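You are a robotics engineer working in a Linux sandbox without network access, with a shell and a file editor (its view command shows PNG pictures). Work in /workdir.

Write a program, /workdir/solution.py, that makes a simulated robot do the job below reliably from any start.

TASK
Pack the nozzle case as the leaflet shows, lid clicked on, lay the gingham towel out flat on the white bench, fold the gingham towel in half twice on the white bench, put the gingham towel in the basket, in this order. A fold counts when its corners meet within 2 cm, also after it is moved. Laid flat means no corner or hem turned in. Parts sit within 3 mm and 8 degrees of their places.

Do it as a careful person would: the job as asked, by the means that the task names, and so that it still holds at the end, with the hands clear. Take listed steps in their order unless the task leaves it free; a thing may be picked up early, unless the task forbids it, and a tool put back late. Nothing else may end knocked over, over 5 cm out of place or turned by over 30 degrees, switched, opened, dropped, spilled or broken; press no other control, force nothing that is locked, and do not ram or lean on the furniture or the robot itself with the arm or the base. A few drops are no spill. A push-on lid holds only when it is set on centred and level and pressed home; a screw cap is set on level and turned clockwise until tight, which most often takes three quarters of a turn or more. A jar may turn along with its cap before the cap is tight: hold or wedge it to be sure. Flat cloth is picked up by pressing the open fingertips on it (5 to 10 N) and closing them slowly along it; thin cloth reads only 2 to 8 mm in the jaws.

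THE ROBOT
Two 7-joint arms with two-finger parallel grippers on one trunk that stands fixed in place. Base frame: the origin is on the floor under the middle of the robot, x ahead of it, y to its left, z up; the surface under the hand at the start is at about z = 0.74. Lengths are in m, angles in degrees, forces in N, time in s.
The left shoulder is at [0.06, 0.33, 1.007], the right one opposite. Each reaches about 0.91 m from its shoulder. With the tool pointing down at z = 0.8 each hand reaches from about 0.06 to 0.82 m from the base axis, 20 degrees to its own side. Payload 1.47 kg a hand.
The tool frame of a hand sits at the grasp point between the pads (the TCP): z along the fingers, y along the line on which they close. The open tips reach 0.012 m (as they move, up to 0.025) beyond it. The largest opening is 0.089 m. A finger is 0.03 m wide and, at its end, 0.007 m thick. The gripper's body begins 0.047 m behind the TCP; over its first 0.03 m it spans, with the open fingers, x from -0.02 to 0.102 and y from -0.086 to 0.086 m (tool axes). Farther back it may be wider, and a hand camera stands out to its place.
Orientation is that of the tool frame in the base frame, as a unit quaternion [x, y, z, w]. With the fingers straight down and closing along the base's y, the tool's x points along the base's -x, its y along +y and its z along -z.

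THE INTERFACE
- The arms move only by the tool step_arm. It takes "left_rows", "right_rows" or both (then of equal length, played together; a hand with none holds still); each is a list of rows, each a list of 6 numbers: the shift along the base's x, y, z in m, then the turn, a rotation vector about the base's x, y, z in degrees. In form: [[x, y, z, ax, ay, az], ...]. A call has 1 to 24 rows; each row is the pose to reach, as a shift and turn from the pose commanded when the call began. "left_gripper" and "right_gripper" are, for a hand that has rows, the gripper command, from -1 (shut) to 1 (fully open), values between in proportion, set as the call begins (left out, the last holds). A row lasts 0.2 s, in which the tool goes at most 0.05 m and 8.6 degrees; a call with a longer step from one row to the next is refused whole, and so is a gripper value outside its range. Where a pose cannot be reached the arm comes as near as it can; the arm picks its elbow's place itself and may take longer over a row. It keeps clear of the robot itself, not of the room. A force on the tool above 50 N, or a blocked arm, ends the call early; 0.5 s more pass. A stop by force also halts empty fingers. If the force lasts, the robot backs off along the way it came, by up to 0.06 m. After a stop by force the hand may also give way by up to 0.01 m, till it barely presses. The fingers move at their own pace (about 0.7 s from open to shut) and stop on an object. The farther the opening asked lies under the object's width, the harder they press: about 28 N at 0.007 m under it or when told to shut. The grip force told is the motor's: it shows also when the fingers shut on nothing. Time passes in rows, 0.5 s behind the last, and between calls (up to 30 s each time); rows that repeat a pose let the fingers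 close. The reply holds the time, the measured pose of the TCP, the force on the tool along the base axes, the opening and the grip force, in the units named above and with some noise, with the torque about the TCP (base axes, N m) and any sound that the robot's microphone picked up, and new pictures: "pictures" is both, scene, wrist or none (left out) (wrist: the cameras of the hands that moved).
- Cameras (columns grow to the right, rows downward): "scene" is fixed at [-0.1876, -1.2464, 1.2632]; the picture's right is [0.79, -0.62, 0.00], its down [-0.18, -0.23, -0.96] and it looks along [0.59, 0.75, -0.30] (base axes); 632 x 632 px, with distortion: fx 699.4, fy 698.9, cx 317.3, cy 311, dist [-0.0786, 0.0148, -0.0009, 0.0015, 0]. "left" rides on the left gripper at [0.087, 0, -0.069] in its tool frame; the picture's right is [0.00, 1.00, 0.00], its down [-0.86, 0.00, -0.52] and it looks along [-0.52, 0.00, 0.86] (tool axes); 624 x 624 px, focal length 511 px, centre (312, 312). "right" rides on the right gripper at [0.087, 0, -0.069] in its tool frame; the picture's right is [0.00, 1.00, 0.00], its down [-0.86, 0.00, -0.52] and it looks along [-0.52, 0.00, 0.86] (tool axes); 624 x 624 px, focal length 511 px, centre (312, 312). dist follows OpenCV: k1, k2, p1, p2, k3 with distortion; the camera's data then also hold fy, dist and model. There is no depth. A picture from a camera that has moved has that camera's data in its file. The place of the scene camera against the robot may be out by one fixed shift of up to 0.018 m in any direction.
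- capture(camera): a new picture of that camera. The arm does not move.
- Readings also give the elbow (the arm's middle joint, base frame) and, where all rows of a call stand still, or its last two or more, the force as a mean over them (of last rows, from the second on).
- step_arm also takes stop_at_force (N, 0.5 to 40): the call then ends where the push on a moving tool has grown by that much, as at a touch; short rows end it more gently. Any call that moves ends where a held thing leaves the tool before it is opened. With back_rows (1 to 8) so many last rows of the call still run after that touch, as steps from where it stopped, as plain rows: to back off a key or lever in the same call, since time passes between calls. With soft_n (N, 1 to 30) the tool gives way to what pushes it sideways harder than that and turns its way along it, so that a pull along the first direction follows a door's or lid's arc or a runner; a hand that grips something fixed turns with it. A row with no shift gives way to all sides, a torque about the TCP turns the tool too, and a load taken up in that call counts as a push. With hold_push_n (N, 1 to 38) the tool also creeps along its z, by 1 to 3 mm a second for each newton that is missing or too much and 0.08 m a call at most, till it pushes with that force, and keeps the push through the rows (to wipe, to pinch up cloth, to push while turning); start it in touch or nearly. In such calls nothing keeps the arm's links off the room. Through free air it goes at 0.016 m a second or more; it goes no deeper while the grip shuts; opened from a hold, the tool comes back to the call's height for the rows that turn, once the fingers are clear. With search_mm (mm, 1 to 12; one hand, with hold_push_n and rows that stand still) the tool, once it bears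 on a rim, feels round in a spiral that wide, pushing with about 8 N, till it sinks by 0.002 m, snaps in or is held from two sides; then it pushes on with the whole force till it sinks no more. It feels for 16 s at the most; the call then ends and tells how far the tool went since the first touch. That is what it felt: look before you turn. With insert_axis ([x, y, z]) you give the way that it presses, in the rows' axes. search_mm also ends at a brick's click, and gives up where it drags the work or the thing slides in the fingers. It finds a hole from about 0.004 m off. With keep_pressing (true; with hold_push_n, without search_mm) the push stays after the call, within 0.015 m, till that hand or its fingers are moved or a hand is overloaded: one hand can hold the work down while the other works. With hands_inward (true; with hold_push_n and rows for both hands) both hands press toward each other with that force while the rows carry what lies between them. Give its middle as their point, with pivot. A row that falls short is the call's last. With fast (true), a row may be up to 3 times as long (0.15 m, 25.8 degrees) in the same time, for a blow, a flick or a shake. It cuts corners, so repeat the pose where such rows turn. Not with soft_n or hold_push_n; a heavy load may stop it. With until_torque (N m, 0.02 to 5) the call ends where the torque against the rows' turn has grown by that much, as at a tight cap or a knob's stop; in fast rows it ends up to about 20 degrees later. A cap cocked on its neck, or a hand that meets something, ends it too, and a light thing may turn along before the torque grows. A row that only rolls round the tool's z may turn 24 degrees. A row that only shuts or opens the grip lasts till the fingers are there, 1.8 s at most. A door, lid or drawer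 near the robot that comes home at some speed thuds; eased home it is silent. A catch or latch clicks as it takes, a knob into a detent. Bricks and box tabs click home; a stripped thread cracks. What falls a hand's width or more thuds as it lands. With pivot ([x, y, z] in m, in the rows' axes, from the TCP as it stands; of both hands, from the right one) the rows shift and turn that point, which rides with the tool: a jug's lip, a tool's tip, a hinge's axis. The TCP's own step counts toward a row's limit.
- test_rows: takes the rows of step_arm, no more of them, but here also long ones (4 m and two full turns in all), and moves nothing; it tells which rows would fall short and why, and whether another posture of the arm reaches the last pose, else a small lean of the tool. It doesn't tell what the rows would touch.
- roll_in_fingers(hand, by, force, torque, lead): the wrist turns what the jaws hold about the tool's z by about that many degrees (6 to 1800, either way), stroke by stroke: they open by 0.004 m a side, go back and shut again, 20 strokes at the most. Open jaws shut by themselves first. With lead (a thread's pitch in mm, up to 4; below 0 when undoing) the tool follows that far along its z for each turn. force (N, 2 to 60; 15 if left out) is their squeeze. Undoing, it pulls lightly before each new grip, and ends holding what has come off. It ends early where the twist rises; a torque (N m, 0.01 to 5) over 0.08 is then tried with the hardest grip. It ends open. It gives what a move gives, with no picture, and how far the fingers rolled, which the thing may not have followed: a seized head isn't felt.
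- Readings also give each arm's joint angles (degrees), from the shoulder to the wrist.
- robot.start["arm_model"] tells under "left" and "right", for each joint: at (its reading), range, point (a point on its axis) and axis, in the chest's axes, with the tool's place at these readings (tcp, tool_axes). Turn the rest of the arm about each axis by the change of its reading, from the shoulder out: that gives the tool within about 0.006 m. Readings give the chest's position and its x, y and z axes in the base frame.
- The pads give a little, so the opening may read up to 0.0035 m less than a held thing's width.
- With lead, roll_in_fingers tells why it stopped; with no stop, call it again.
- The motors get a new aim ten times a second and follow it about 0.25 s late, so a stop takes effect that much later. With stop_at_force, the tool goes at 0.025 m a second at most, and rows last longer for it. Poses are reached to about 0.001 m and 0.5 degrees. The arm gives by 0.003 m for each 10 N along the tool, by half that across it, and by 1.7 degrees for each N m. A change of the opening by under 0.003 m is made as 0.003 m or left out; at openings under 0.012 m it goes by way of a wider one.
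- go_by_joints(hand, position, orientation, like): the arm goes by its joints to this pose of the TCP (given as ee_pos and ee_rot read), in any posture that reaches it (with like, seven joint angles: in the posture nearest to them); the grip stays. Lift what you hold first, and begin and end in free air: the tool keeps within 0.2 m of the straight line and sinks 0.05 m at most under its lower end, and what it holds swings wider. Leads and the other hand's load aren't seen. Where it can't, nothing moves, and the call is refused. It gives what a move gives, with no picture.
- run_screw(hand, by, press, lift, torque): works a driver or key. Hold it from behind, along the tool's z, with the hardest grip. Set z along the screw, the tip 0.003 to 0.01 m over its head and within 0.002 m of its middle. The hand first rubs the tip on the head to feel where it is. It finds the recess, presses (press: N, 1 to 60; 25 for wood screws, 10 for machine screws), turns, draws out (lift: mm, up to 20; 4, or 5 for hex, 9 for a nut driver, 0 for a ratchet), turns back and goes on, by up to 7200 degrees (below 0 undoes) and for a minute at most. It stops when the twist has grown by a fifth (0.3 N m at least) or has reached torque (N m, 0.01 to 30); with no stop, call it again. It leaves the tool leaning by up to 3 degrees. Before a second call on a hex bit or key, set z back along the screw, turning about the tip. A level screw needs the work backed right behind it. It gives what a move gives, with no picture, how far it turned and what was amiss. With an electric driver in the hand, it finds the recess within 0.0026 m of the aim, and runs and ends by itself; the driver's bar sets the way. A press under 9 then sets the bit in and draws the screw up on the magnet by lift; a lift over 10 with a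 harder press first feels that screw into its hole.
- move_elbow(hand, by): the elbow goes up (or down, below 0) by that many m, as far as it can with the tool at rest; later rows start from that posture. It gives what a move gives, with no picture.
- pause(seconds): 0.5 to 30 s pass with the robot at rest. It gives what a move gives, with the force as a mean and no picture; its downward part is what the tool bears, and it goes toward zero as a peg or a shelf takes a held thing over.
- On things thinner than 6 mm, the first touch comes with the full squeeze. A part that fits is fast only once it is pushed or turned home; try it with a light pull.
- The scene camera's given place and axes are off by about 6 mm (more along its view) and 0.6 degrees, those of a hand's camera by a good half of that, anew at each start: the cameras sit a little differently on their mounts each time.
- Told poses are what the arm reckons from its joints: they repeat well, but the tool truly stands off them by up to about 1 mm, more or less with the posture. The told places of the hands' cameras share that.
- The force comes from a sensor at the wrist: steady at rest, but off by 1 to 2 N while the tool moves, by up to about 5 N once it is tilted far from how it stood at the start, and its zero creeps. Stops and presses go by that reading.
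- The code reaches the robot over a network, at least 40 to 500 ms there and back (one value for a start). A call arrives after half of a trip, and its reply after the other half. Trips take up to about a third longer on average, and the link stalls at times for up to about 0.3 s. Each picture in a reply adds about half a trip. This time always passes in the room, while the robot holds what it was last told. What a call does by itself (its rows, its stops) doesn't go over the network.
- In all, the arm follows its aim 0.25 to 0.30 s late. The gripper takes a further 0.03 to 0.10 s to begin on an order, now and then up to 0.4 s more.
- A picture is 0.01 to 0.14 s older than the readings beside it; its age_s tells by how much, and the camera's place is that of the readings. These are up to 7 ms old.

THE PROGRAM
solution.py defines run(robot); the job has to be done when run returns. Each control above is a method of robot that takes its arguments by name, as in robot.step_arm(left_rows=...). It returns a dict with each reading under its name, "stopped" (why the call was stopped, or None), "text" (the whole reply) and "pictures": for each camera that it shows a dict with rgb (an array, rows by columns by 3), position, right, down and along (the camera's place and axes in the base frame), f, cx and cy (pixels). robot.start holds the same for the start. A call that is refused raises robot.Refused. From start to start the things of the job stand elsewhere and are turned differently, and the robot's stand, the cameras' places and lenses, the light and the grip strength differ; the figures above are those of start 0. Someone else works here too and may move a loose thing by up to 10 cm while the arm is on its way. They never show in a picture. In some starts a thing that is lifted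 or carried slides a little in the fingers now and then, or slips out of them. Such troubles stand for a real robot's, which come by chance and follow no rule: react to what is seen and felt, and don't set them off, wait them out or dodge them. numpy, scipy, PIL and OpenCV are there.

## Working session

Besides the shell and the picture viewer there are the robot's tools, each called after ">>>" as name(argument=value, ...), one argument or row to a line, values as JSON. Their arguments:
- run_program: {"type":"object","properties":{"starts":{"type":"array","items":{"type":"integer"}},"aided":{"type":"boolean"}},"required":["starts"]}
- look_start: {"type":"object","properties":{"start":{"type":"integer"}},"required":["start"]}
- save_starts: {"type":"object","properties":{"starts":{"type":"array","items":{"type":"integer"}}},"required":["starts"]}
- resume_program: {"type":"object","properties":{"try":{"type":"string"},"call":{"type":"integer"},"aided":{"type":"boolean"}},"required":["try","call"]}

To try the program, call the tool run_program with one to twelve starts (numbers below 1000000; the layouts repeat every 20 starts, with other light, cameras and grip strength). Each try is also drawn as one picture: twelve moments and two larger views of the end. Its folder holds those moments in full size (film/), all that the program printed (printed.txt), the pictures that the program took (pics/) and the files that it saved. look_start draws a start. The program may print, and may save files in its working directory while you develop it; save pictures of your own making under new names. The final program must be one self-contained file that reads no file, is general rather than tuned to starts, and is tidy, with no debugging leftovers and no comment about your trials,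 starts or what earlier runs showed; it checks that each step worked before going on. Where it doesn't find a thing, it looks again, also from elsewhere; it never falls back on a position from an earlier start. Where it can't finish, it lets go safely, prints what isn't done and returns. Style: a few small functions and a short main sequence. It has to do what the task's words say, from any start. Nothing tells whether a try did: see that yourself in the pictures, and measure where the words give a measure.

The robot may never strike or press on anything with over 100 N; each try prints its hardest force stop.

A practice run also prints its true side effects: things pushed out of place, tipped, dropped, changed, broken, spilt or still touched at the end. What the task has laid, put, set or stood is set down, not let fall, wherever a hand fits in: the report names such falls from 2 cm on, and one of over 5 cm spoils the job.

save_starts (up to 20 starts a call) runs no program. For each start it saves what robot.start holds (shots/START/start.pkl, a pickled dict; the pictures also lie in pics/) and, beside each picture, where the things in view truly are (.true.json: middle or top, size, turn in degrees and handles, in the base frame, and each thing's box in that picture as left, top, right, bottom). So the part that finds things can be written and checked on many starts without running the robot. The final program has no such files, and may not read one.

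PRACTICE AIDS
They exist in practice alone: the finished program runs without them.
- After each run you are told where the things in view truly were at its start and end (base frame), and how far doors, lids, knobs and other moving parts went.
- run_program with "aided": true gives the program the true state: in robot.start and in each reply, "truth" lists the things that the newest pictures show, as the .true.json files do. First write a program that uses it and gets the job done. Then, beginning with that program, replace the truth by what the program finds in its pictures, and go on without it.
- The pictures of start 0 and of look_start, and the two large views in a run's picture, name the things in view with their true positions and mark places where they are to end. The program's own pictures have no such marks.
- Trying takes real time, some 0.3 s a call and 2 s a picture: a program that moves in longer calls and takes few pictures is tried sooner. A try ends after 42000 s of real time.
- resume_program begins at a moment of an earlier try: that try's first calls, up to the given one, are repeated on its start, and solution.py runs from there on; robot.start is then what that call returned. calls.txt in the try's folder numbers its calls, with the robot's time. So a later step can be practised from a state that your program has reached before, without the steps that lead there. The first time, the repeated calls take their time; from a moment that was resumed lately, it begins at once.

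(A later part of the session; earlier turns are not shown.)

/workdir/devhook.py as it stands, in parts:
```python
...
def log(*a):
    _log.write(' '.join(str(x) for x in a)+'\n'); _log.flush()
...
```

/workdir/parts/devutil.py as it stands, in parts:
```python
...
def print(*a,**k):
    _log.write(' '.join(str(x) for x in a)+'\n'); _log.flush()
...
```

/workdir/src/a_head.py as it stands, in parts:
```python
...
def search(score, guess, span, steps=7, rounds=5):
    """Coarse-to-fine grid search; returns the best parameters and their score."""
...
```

View /workdir/v/z4.png

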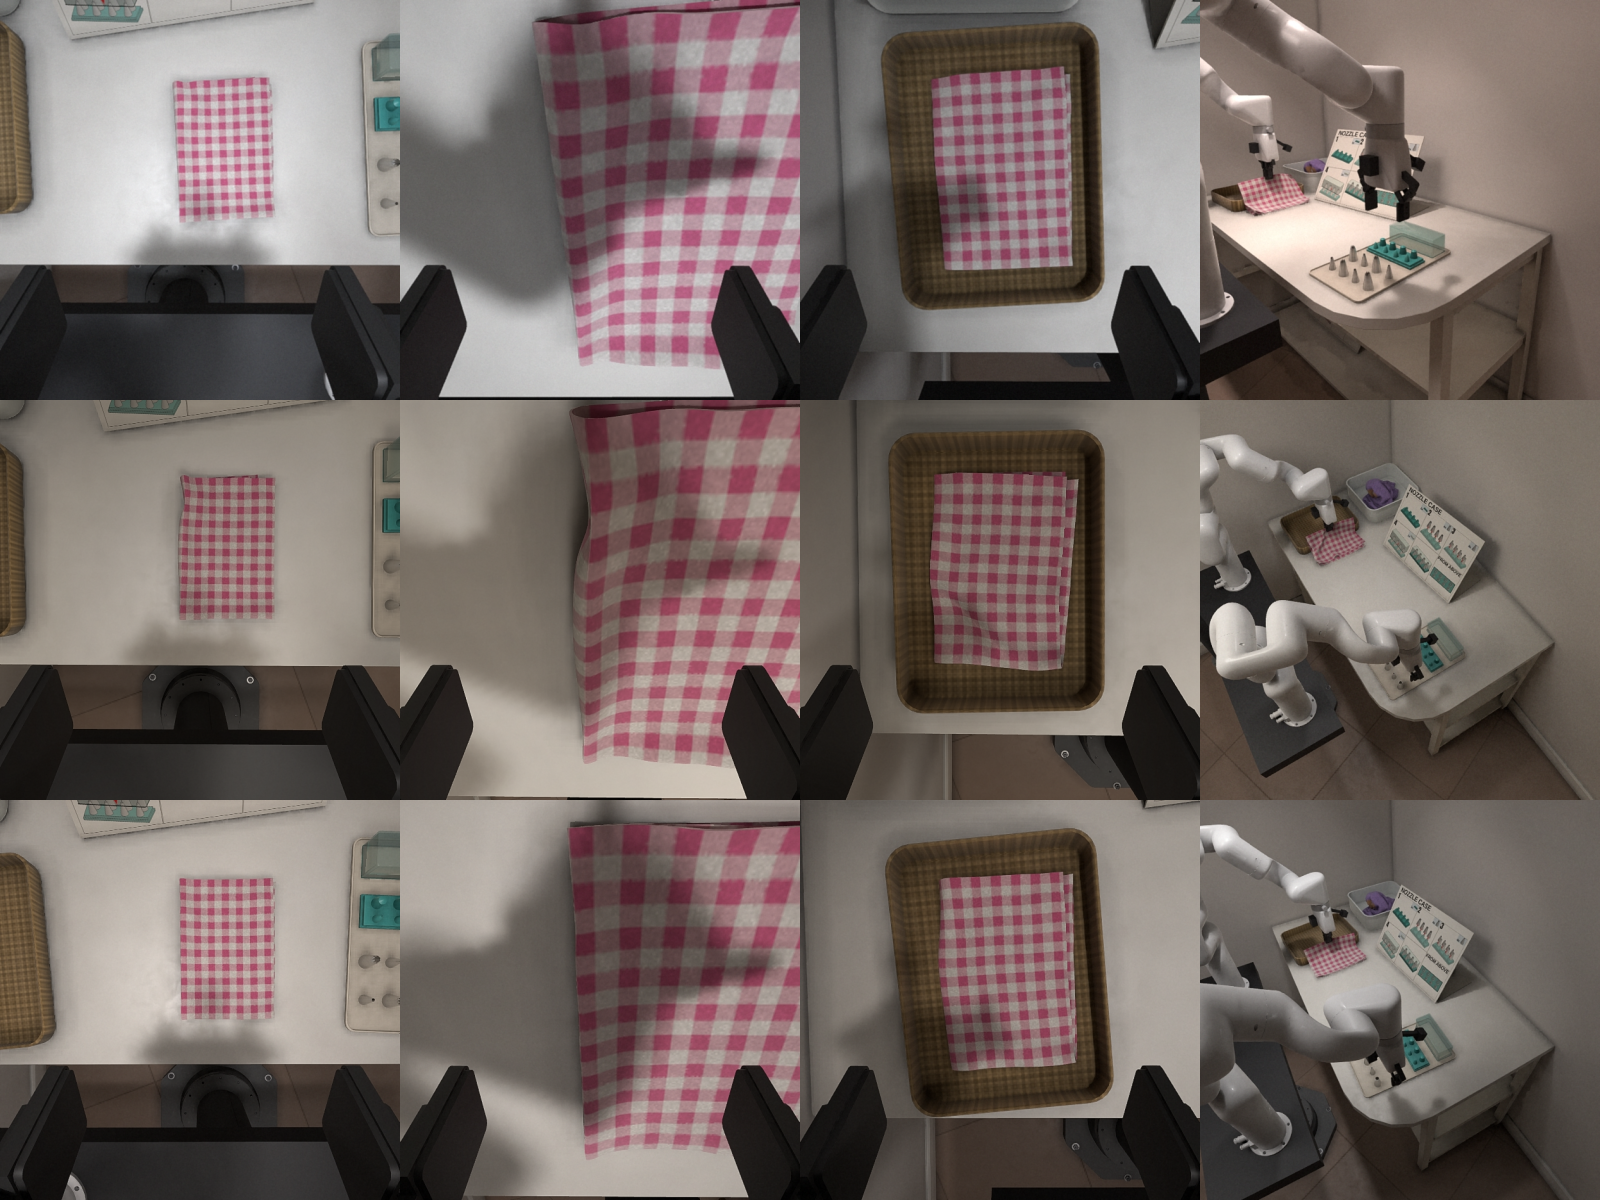

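```bash
cd /workdir; cat > t_place.py <<'E'
import re,sys,ast,glob,numpy as np
# pinch position relative to the true middle line, and how far each side was drawn in
for d in sorted(sum([glob.glob(f'runs/{r}_*') for r in sys.argv[1:]],[])):
    L=open(d+'/log.txt').read().split('\n'); C=None; out=[]
    for i,l in enumerate(L):
        m=re.search(r'TRUE towel (\[\[.*\]\])',l)
        if m: C=np.array(ast.literal_eval(m[1]))*1000
        if "'hold_push_n'" in l and ' w0' not in l: P={h:np.array(eval(p))[:2]*1000 for h,p in re.findall(r'([lr])(\[[^\]]*\])y',l)}; F=re.findall(r'F(\[[^\]]*\])',l); C0=C
        if "'hold_push_n'" in l and ' w0.000' in l: Q={h:np.array(eval(p))[:2]*1000 for h,p in re.findall(r'([lr])(\[[^\]]*\])y',l)}; o=re.findall(r' o(\d\S+)',l)
        if l.startswith('SCENE') and 'pinched1' in l:
            C1=np.array(ast.literal_eval(re.search(r'(\[\[.*\]\])',L[i+1])[1]))*1000
            a,b=(C0[0]+C0[1])[:2]/2,(C0[2]+C0[3])[:2]/2; u=(b-a)/np.linalg.norm(b-a); n=np.array([-u[1],u[0]])
            out.append(' '.join(f'{h} along{(P[h]-a)@u:.0f} off{(P[h]-a)@n:+.1f}>{(Q[h]-a)@n:+.1f} o{x}' for h,x in zip(P,o))+' drawn'+str(((C1-C0)[:,:2]@n).round().astype(int).tolist()))
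    if out: print(d[5:8],d[-3:],*out)
E
python t_place.py 017 019; grep -n "MISS" -B3 runs/019_start818/log.txt | cut -c1-210 | head -20; grep -n STATE runs/019_start818/log.txt
```

```text
017 700 l along28 off+2.5>+2.0 o2.4 r along282 off-2.8>-3.5 o2.4 drawn[16, -16, -20, 14]
017 702 l along281 off+3.8>+4.0 o2.9 r along32 off+2.4>+3.2 o2.3 drawn[-12, 19, 17, -17]
017 704 l along287 off+1.4>+1.4 o2.9 r along32 off+0.5>+0.5 o2.9 drawn[-16, 18, 16, -18]
017 705 l along284 off+3.5>+3.2 o2.9 r along33 off+0.3>+0.9 o2.9 drawn[-16, 18, 18, -16]
017 707 r along285 off+3.0>+3.2 o2.7 l along32 off-2.5>-2.8 o2.4 drawn[-19, 15, 19, -14]
017 710 l along286 off+3.9>+2.4 o2.3 r along32 off+5.0>+5.3 o2.3 drawn[0, 19, 16, -20]
017 712 l along285 off+1.2>+0.8 o2.3 r along32 off+2.2>+1.8 o2.3 drawn[-15, 20, 16, -18]
017 714 l along282 off+2.3>+2.3 o2.4 r along32 off-2.2>-2.2 o2.4 drawn[-17, 19, 19, -17]
017 718 r along284 off+2.5>+2.1 o2.7 l along32 off-1.8>-1.4 o2.3 drawn[-18, 18, 19, -16]
019 800 l along286 off-0.6>-1.0 o2.4 r along33 off+2.1>+2.5 o2.0 drawn[-21, 31, 24, -25]
019 802 r along287 off+1.1>+1.2 o2.3 l along33 off-2.8>-4.0 o2.3 drawn[-29, 21, 19, -15]
019 804 r along285 off+3.9>+3.6 o2.8 l along33 off-3.4>-4.1 o4.7 drawn[-21, 22, 25, -23]
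019 805 r along286 off+3.7>+4.2 o2.3 l along33 off-1.9>-1.9 o2.3 drawn[-26, 22, 25, -20]
019 806 l along284 off+2.4>+2.0 o2.9 r along32 off+0.5>+2.0 o2.3 drawn[-14, 21, 41, -28]
019 807 r along288 off+2.3>+3.8 o2.9 l along34 off-0.2>-0.5 o2.9 drawn[-28, 22, 24, -24]
019 810 r along286 off+3.5>+4.1 o10.0 l along34 off-0.9>-1.6 o2.4 drawn[-22, 16, 21, -21]
019 812 r along285 off+4.8>+5.5 o7.1 l along32 off-4.1>-4.5 o2.4 drawn[-21, 15, 23, -22]
019 814 l along285 off+3.2>+4.3 o4.3 r along31 off-2.1>-0.8 o2.3 drawn[-14, 20, 22, -25]
019 816 r along286 off+3.5>+5.0 o10.2 l along33 off-1.5>-2.1 o2.6 drawn[-22, 16, 22, -20]
53-  > corner_shift ( [ 0.5896 -0.0837] -46.6444) = [-0.0047 -0.0043]
54-    60.7 l[0.5834, 0.3239, 0.817]y88 F[-0.2, 0.0, -0.2] o39.9 e[0.22, 0.27, 1.25] r[0.5749, -0.0772, 0.8177]y268 F[0.1, 0.3, -0.2] o40.5 e[0.23, -0.23, 1.24]   
55-    62.5 l[0.5832, 0.3233, 0.7977]y88 F[-0.2, 0.1, -0.1] o39.9 e[0.22, 0.27, 1.25] r[0.575, -0.0771, 0.8001]y268 F[-0.1, -0.1, 0.2] o40.5 e[0.23, -0.23, 1.23]  {'stop_at_force': 4} STOP stopped in row 6 (rig
56:MISS something is in the way
--
65-  > corner_shift ( [ 0.5899 -0.0832] -46.6483) = [-0.0036 -0.0036]
66-    75.4 l[0.5833, 0.3241, 0.8168]y88 F[-0.2, 0.3, 0.0] o40.5 e[0.22, 0.27, 1.25] r[0.5774, -0.0762, 0.8171]y268 F[0.1, 0.4, 0.9] o39.9 e[0.23, -0.24, 1.23]   
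67-    77.1 l[0.5831, 0.3249, 0.8006]y88 F[-0.1, -0.2, 0.1] o40.5 e[0.22, 0.27, 1.25] r[0.5769, -0.077, 0.7991]y268 F[-0.2, 0.6, 0.4] o39.6 e[0.23, -0.23, 1.23]  {'stop_at_force': 4} STOP stopped in row 5 (righ
68:MISS something is in the way
--
77-  > corner_shift ( [ 0.5899 -0.0831] -46.6483) = [-0.0032 -0.0034]
78-    91.8 l[0.5832, 0.3245, 0.8166]y89 F[-0.1, -0.1, 0.0] o40.5 e[0.22, 0.27, 1.25] r[0.5762, -0.0772, 0.8171]y268 F[-0.1, -0.2, 0.1] o39.6 e[0.23, -0.24, 1.23]   
79-    93.9 l[0.5835, 0.3241, 0.7899]y88 F[0.1, 0.1, 0.0] o40.5 e[0.23, 0.26, 1.24] r[0.5768, -0.0762, 0.7911]y268 F[0.0, 0.1, 0.4] o39.6 e[0.24, -0.23, 1.23]  {'stop_at_force': 4} STOP stopped in row 8 (right 
80:MISS something is in the way
--
93-    112.3 l[0.5834, 0.3238, 0.7769]y88 F[0.1, 0.0, -0.1] o27.9 e[0.24, 0.26, 1.24] r[0.5778, -0.0723, 0.7775]y268 F[0.2, 0.0, 0.0] o27.9 e[0.24, -0.23, 1.22] w0.028 {'hold_push_n': 6} 
94-    113.6 l[0.5834, 0.3239, 0.7734]y88 F[0.0, 0.0, 0.3] o15.9 e[0.24, 0.26, 1.24] r[0.5782, -0.0723, 0.7743]y268 F[-0.1, -0.3, 0.4] o15.9 e[0.24, -0.23, 1.22] w0.016 {'hold_push_n': 6} 
95-    116.0 l[0.5848, 0.3237, 0.7656]y88 F[-1.5, 0.2, 6.8] o1.2 e[0.24, 0.26, 1.23] r[0.5791, -0.0716, 0.7663]y268 F[-0.5, -0.7, 5.7] o0.0 e[0.25, -0.22, 1.21] w0.000 {'hold_push_n': 6} 
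96:MISS missed the towel
26:STATE start [280, 154, 315, 30] [13, 14, 9, 16] 0.210
50:STATE spreadf1 [443, 256, 418, 316] [3, 30, 5, 4] 0.871
62:STATE spreadmiss [444, 255, 417, 317] [3, 28, 6, 5] 0.870
74:STATE spreadmiss [443, 256, 417, 317] [3, 29, 6, 4] 0.871
86:STATE spreadmiss [443, 255, 415, 316] [3, 30, 8, 5] 0.871
102:STATE spreadmiss [445, 257, 422, 307] [3, 28, 7, 6] 0.883
```

```bash
cd /workdir; ls; ls src; wc -l src/*
```

```text
build.py
crop.py
dev.py
devhook.py
exp1.py
exp2.py
exp3.py
exp6.py
exp7.py
exp9.py
layouts.pkl
m_c3.py
m_c4.py
m_c5.py
m_cloth.py
m_cloth2.py
m_dry.py
m_elb.py
m_noz.py
mont.py
parts
pics
runs
shots
solution.py
src
src_bak_015
src_bak_016
src_bak_017
start0
sumcloth.py
sumf2.py
sumfold.py
sumlog.py
sumnoz.py
t_cal.py
t_cal2.py
t_case.py
t_ear.py
t_elb.py
t_fake.py
t_held0.py
t_held1.py
t_held2.py
t_lid.py
t_noz0.py
t_noz1.py
t_noz2.py
t_noz3.py
t_over.py
t_pin.py
t_place.py
t_r.py
t_r2.py
t_r3.py
t_r4.py
t_see.py
t_see2.py
t_see3.py
t_see4.py
t_see5.py
t_see6.py
t_tip.py
t_zoom.py
v
a_head.py
b_arms.py
c_case.py
d_see.py
e_towel.py
   86 src/a_head.py
  121 src/b_arms.py
  271 src/c_case.py
  105 src/d_see.py
  246 src/e_towel.py
  829 total
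```

```bash
cd /workdir; cat src/a_head.py src/b_arms.py
```

```text
"""Packs the nozzle case, then spreads the gingham towel, folds it twice and lays it in the basket."""
from collections import namedtuple
from itertools import product

import cv2
import numpy as np
from scipy.ndimage import map_coordinates
from scipy.spatial.transform import Rotation

BENCH = 0.74
WIDE = 0.089
BOTH, LEFT, RIGHT = ("left", "right"), ("left",), ("right",)
SHOULDER = {"left": np.array([0.06, 0.33, 1.007]), "right": np.array([0.06, -0.33, 1.007])}
MOUNT = np.array([0.0, -0.0388, -0.104])


class Setback(Exception):
    """A step did not go as planned; the caller looks again and tries anew."""


# ---------------------------------------------------------------- geometry

def unit(angle):
    return np.stack([np.cos(np.radians(angle)), np.sin(np.radians(angle))], -1)


def heading(v):
    return np.degrees(np.arctan2(v[1], v[0]))


def wrap(angle, about=0.0, period=360.0):
    return about + (angle - about + period / 2) % period - period / 2


def at_height(xy, z):
    return np.concatenate([xy, np.broadcast_to(z, np.shape(xy)[:-1])[..., None]], -1)


def pose(xy, z, yaw=180.0, pitch=0.0):
    """Tool pose; the camera faces towards yaw, and a pitch of -31 makes it look straight down."""
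    return np.array([xy[0], xy[1], z, yaw, pitch, 0.0])


def rotation(p):
    return Rotation.from_euler("ZYX", [p[3], -p[4], p[5]], degrees=True) * Rotation.from_quat([0, 1, 0, 0])


def strain(hand, p):
    """1 where a pose is too far out for the arm, -1 where it would fold the arm against its base, else 0."""
    along = rotation(p).apply([0, 0, 1])
    wrist = p[:3] - 0.247 * along - SHOULDER[hand]
    if np.hypot(wrist @ along, np.linalg.norm(np.cross(wrist, along)) - 0.076) > 0.63:
        return 1
    return -int(p[2] > 0.9 and np.linalg.norm(wrist[:2]) < 0.26)


def leaned(hand, p):
    """The pose with the tool leaned as far as the arm needs to reach it."""
    way, out = strain(hand, p), heading(p[:2] - SHOULDER[hand][:2])
    for lean in range(0, 50, 2):
        q = p + np.r_[0, 0, 0, 0, way * lean * unit(out - p[3])]
        if strain(hand, q) * way <= 0:
            break
    return q


def overhead(hand, xy, z):
    """The pose in which the hand's camera looks at a point of the bench from this height, straight down if it can."""
    for slant in range(0, 32, 3):
        p = pose(np.add(xy, [(z - BENCH) * np.tan(np.radians(slant)), 0]), z, 180, slant - 31)
        p[:3] -= rotation(p).apply([0.087, 0, -0.069])
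        if strain(hand, p) >= 0:
            break
    return p


def search(score, guess, span, steps=7, rounds=5):
    """Coarse-to-fine grid search; returns the best parameters and their score."""
    grid = np.array(list(product(np.linspace(-1, 1, steps), repeat=len(guess))))
    for level in range(rounds):
        tries = guess + grid * span * (2.5 / steps) ** level
        scores = score(tries)
        guess = tries[np.argmax(scores)]
    return guess, scores.max()


# ---------------------------------------------------------------- cameras and arms

class View:
    """One picture of a hand camera, which stands off the TCP by mount (in the camera's axes)."""

    def __init__(self, picture, tcp, mount):
        self.rgb = picture["rgb"].astype(np.float32)
        self.grey = self.rgb.mean(2)
        self.axes = np.array([picture["right"], picture["down"], picture["along"]])
        self.position = tcp + mount @ self.axes
        self.f, self.centre = picture["f"], np.array([picture["cx"], picture["cy"]]) - 0.5

    def project(self, points):
        local = (points - self.position) @ self.axes.T
        return self.f * local[..., :2] / np.maximum(local[..., 2:], 1e-3) + self.centre

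    def sees(self, points, margin=0):
        return np.all(np.abs(self.project(points) - self.centre) < self.centre - margin, -1)

    def sample(self, image, points):
        pixels = self.project(points)
        return map_coordinates(image, [pixels[..., 1], pixels[..., 0]], order=1, mode="nearest")

    def on_plane(self, pixels, z):
        rays = at_height((pixels - self.centre) / self.f, 1.0) @ self.axes
        return self.position[:2] + rays[..., :2] * (z - self.position[2]) / np.minimum(rays[..., 2:], -1e-3)


def fit_mount(picture, tcp, turn):
    """Where the hand's camera really sits, from the outline of the wide open fingers."""
    view, along = View(picture, tcp, MOUNT), np.linspace(0.15, 0.9, 12)[:, None]
    edge = np.array([-0.015, 0.045, 0.012]) + np.vstack([along * [0.03, 0, 0], along * [0, 0, -0.012]])
    edge = np.vstack([edge, edge * [1, -1, 1]])
    outward = np.tile(np.repeat([[0, 0, 1.0], [-1, 0, 0]], 12, 0), (2, 1))
    points = np.array([tcp + turn.apply(edge + outward * d / 1000) for d in (0.4, 1.2, 4, -0.4, -1.2, -4)])
    dark = np.median(view.sample(view.grey, tcp + turn.apply(edge * [0.3, 1, 0])))
    light = np.clip((view.grey - dark) / (dark + 30), 0.2, 1.2)

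    def score(mounts):
        values = view.sample(light, points - ((mounts - MOUNT) @ view.axes)[:, None, None])
        return (values[:, :3] - values[:, 3:]).mean((1, 2))
    return search(score, MOUNT, np.array([0.008, 0.008, 0.014]), steps=9)


class Arms:
    """Absolute poses and calibrated pictures on top of the robot's relative rows."""

    def __init__(self, robot):
        self.robot, self.last = robot, robot.start
        self.yaw = {"left": 180 + self.last["left_joint angles"][6], "right": 180 - self.last["right_joint angles"][6]}
        self.mount = {hand: (MOUNT, 0.0) for hand in BOTH}
        for hand in BOTH:
            if hand in self.last["pictures"]:
                self.view(hand)

    def at(self, hand):
        turn = Rotation.from_quat(self.last[hand + "_ee_rot"]) * Rotation.from_quat([0, 1, 0, 0]).inv()
        yaw, pitch, roll = turn.as_euler("ZYX", degrees=True)
        return np.r_[self.last[hand + "_ee_pos"], wrap(yaw, self.yaw[hand]), -pitch, roll]

    def opening(self, hand):
        return self.last[hand + "_opening"]

    def view(self, hand):
        picture, here = self.last["pictures"][hand], self.at(hand)
        if self.opening(hand) > WIDE - 0.001 and self.mount[hand][1] < 0.9:
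            self.mount[hand] = max(self.mount[hand], fit_mount(picture, here[:3], rotation(here)), key=lambda m: m[1])
        return View(picture, here[:3], self.mount[hand][0])

    def look(self, hand):
        self.hold([hand], pictures="wrist")
        return self.view(hand)

    def play(self, rows, width=None, **options):
        """Plays equally long lists of poses; tells whether a touch that was asked for ended them."""
        for first in range(0, len(next(iter(rows.values()))), 24):
            call = dict(options)
            for hand, poses in rows.items():
                here, part = self.at(hand), poses[first:first + 24]
                call[hand + "_rows"] = [
                    np.r_[p[:3] - here[:3], (rotation(p) * rotation(here).inv()).as_rotvec(degrees=True)].tolist()
                    for p in part]
                if width is not None:
                    call[hand + "_gripper"] = float(np.clip(2 * width / WIDE - 1, -1, 1))
            self.last = self.robot.step_arm(**call)
            self.yaw.update({hand: self.at(hand)[3] for hand in rows})
            stop = self.last["stopped"]
            if stop and "stop_at_force" in options and "changed by" in stop:
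                return True
            if stop:
                raise Setback(stop)
            off = max(np.linalg.norm(self.at(h)[:3] - poses[first:first + 24][-1][:3]) for h, poses in rows.items())
            if off > 0.015 and "hold_push_n" not in options:
                raise Setback("a pose was out of reach")
        return False

    def raise_elbow(self):
        """Brings the left elbow back over its arm, where it is clear of the wall."""
        if abs(self.last["left_joint angles"][2]) > 30:
            self.last = self.robot.move_elbow(hand="left", by=0.2)

    def move(self, paths, step=0.048, rest=0, **options):
        """Moves one or both hands in straight lines through a pose or a list of poses."""
        if "left" in paths and self.last["left_elbow"][1] > 0.38:
            self.raise_elbow()
        ways = {h: [self.at(h)] + [leaned(h, p) for p in np.atleast_2d(path)] for h, path in paths.items()}
        rows = {hand: [] for hand in ways}
        for leg in range(1, len(next(iter(ways.values())))):
            spans = [way[leg] - way[leg - 1] for way in ways.values()]
            count = max(max(np.linalg.norm(s[:3]) / step, np.linalg.norm(s[3:]) / 7.0) for s in spans)
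            for hand, way in ways.items():
                rows[hand] += list(np.linspace(way[leg - 1], way[leg], max(int(np.ceil(count)), 1) + 1)[1:])
        return self.play({hand: r + r[-1:] * rest for hand, r in rows.items()}, **options)

    def rise(self, hands, by, **options):
        return self.move({hand: self.at(hand) + [0, 0, by, 0, 0, 0] for hand in hands}, **options)

    def hold(self, hands, rows=1, **options):
        return self.play({hand: [self.at(hand)] * rows for hand in hands}, **options)
```

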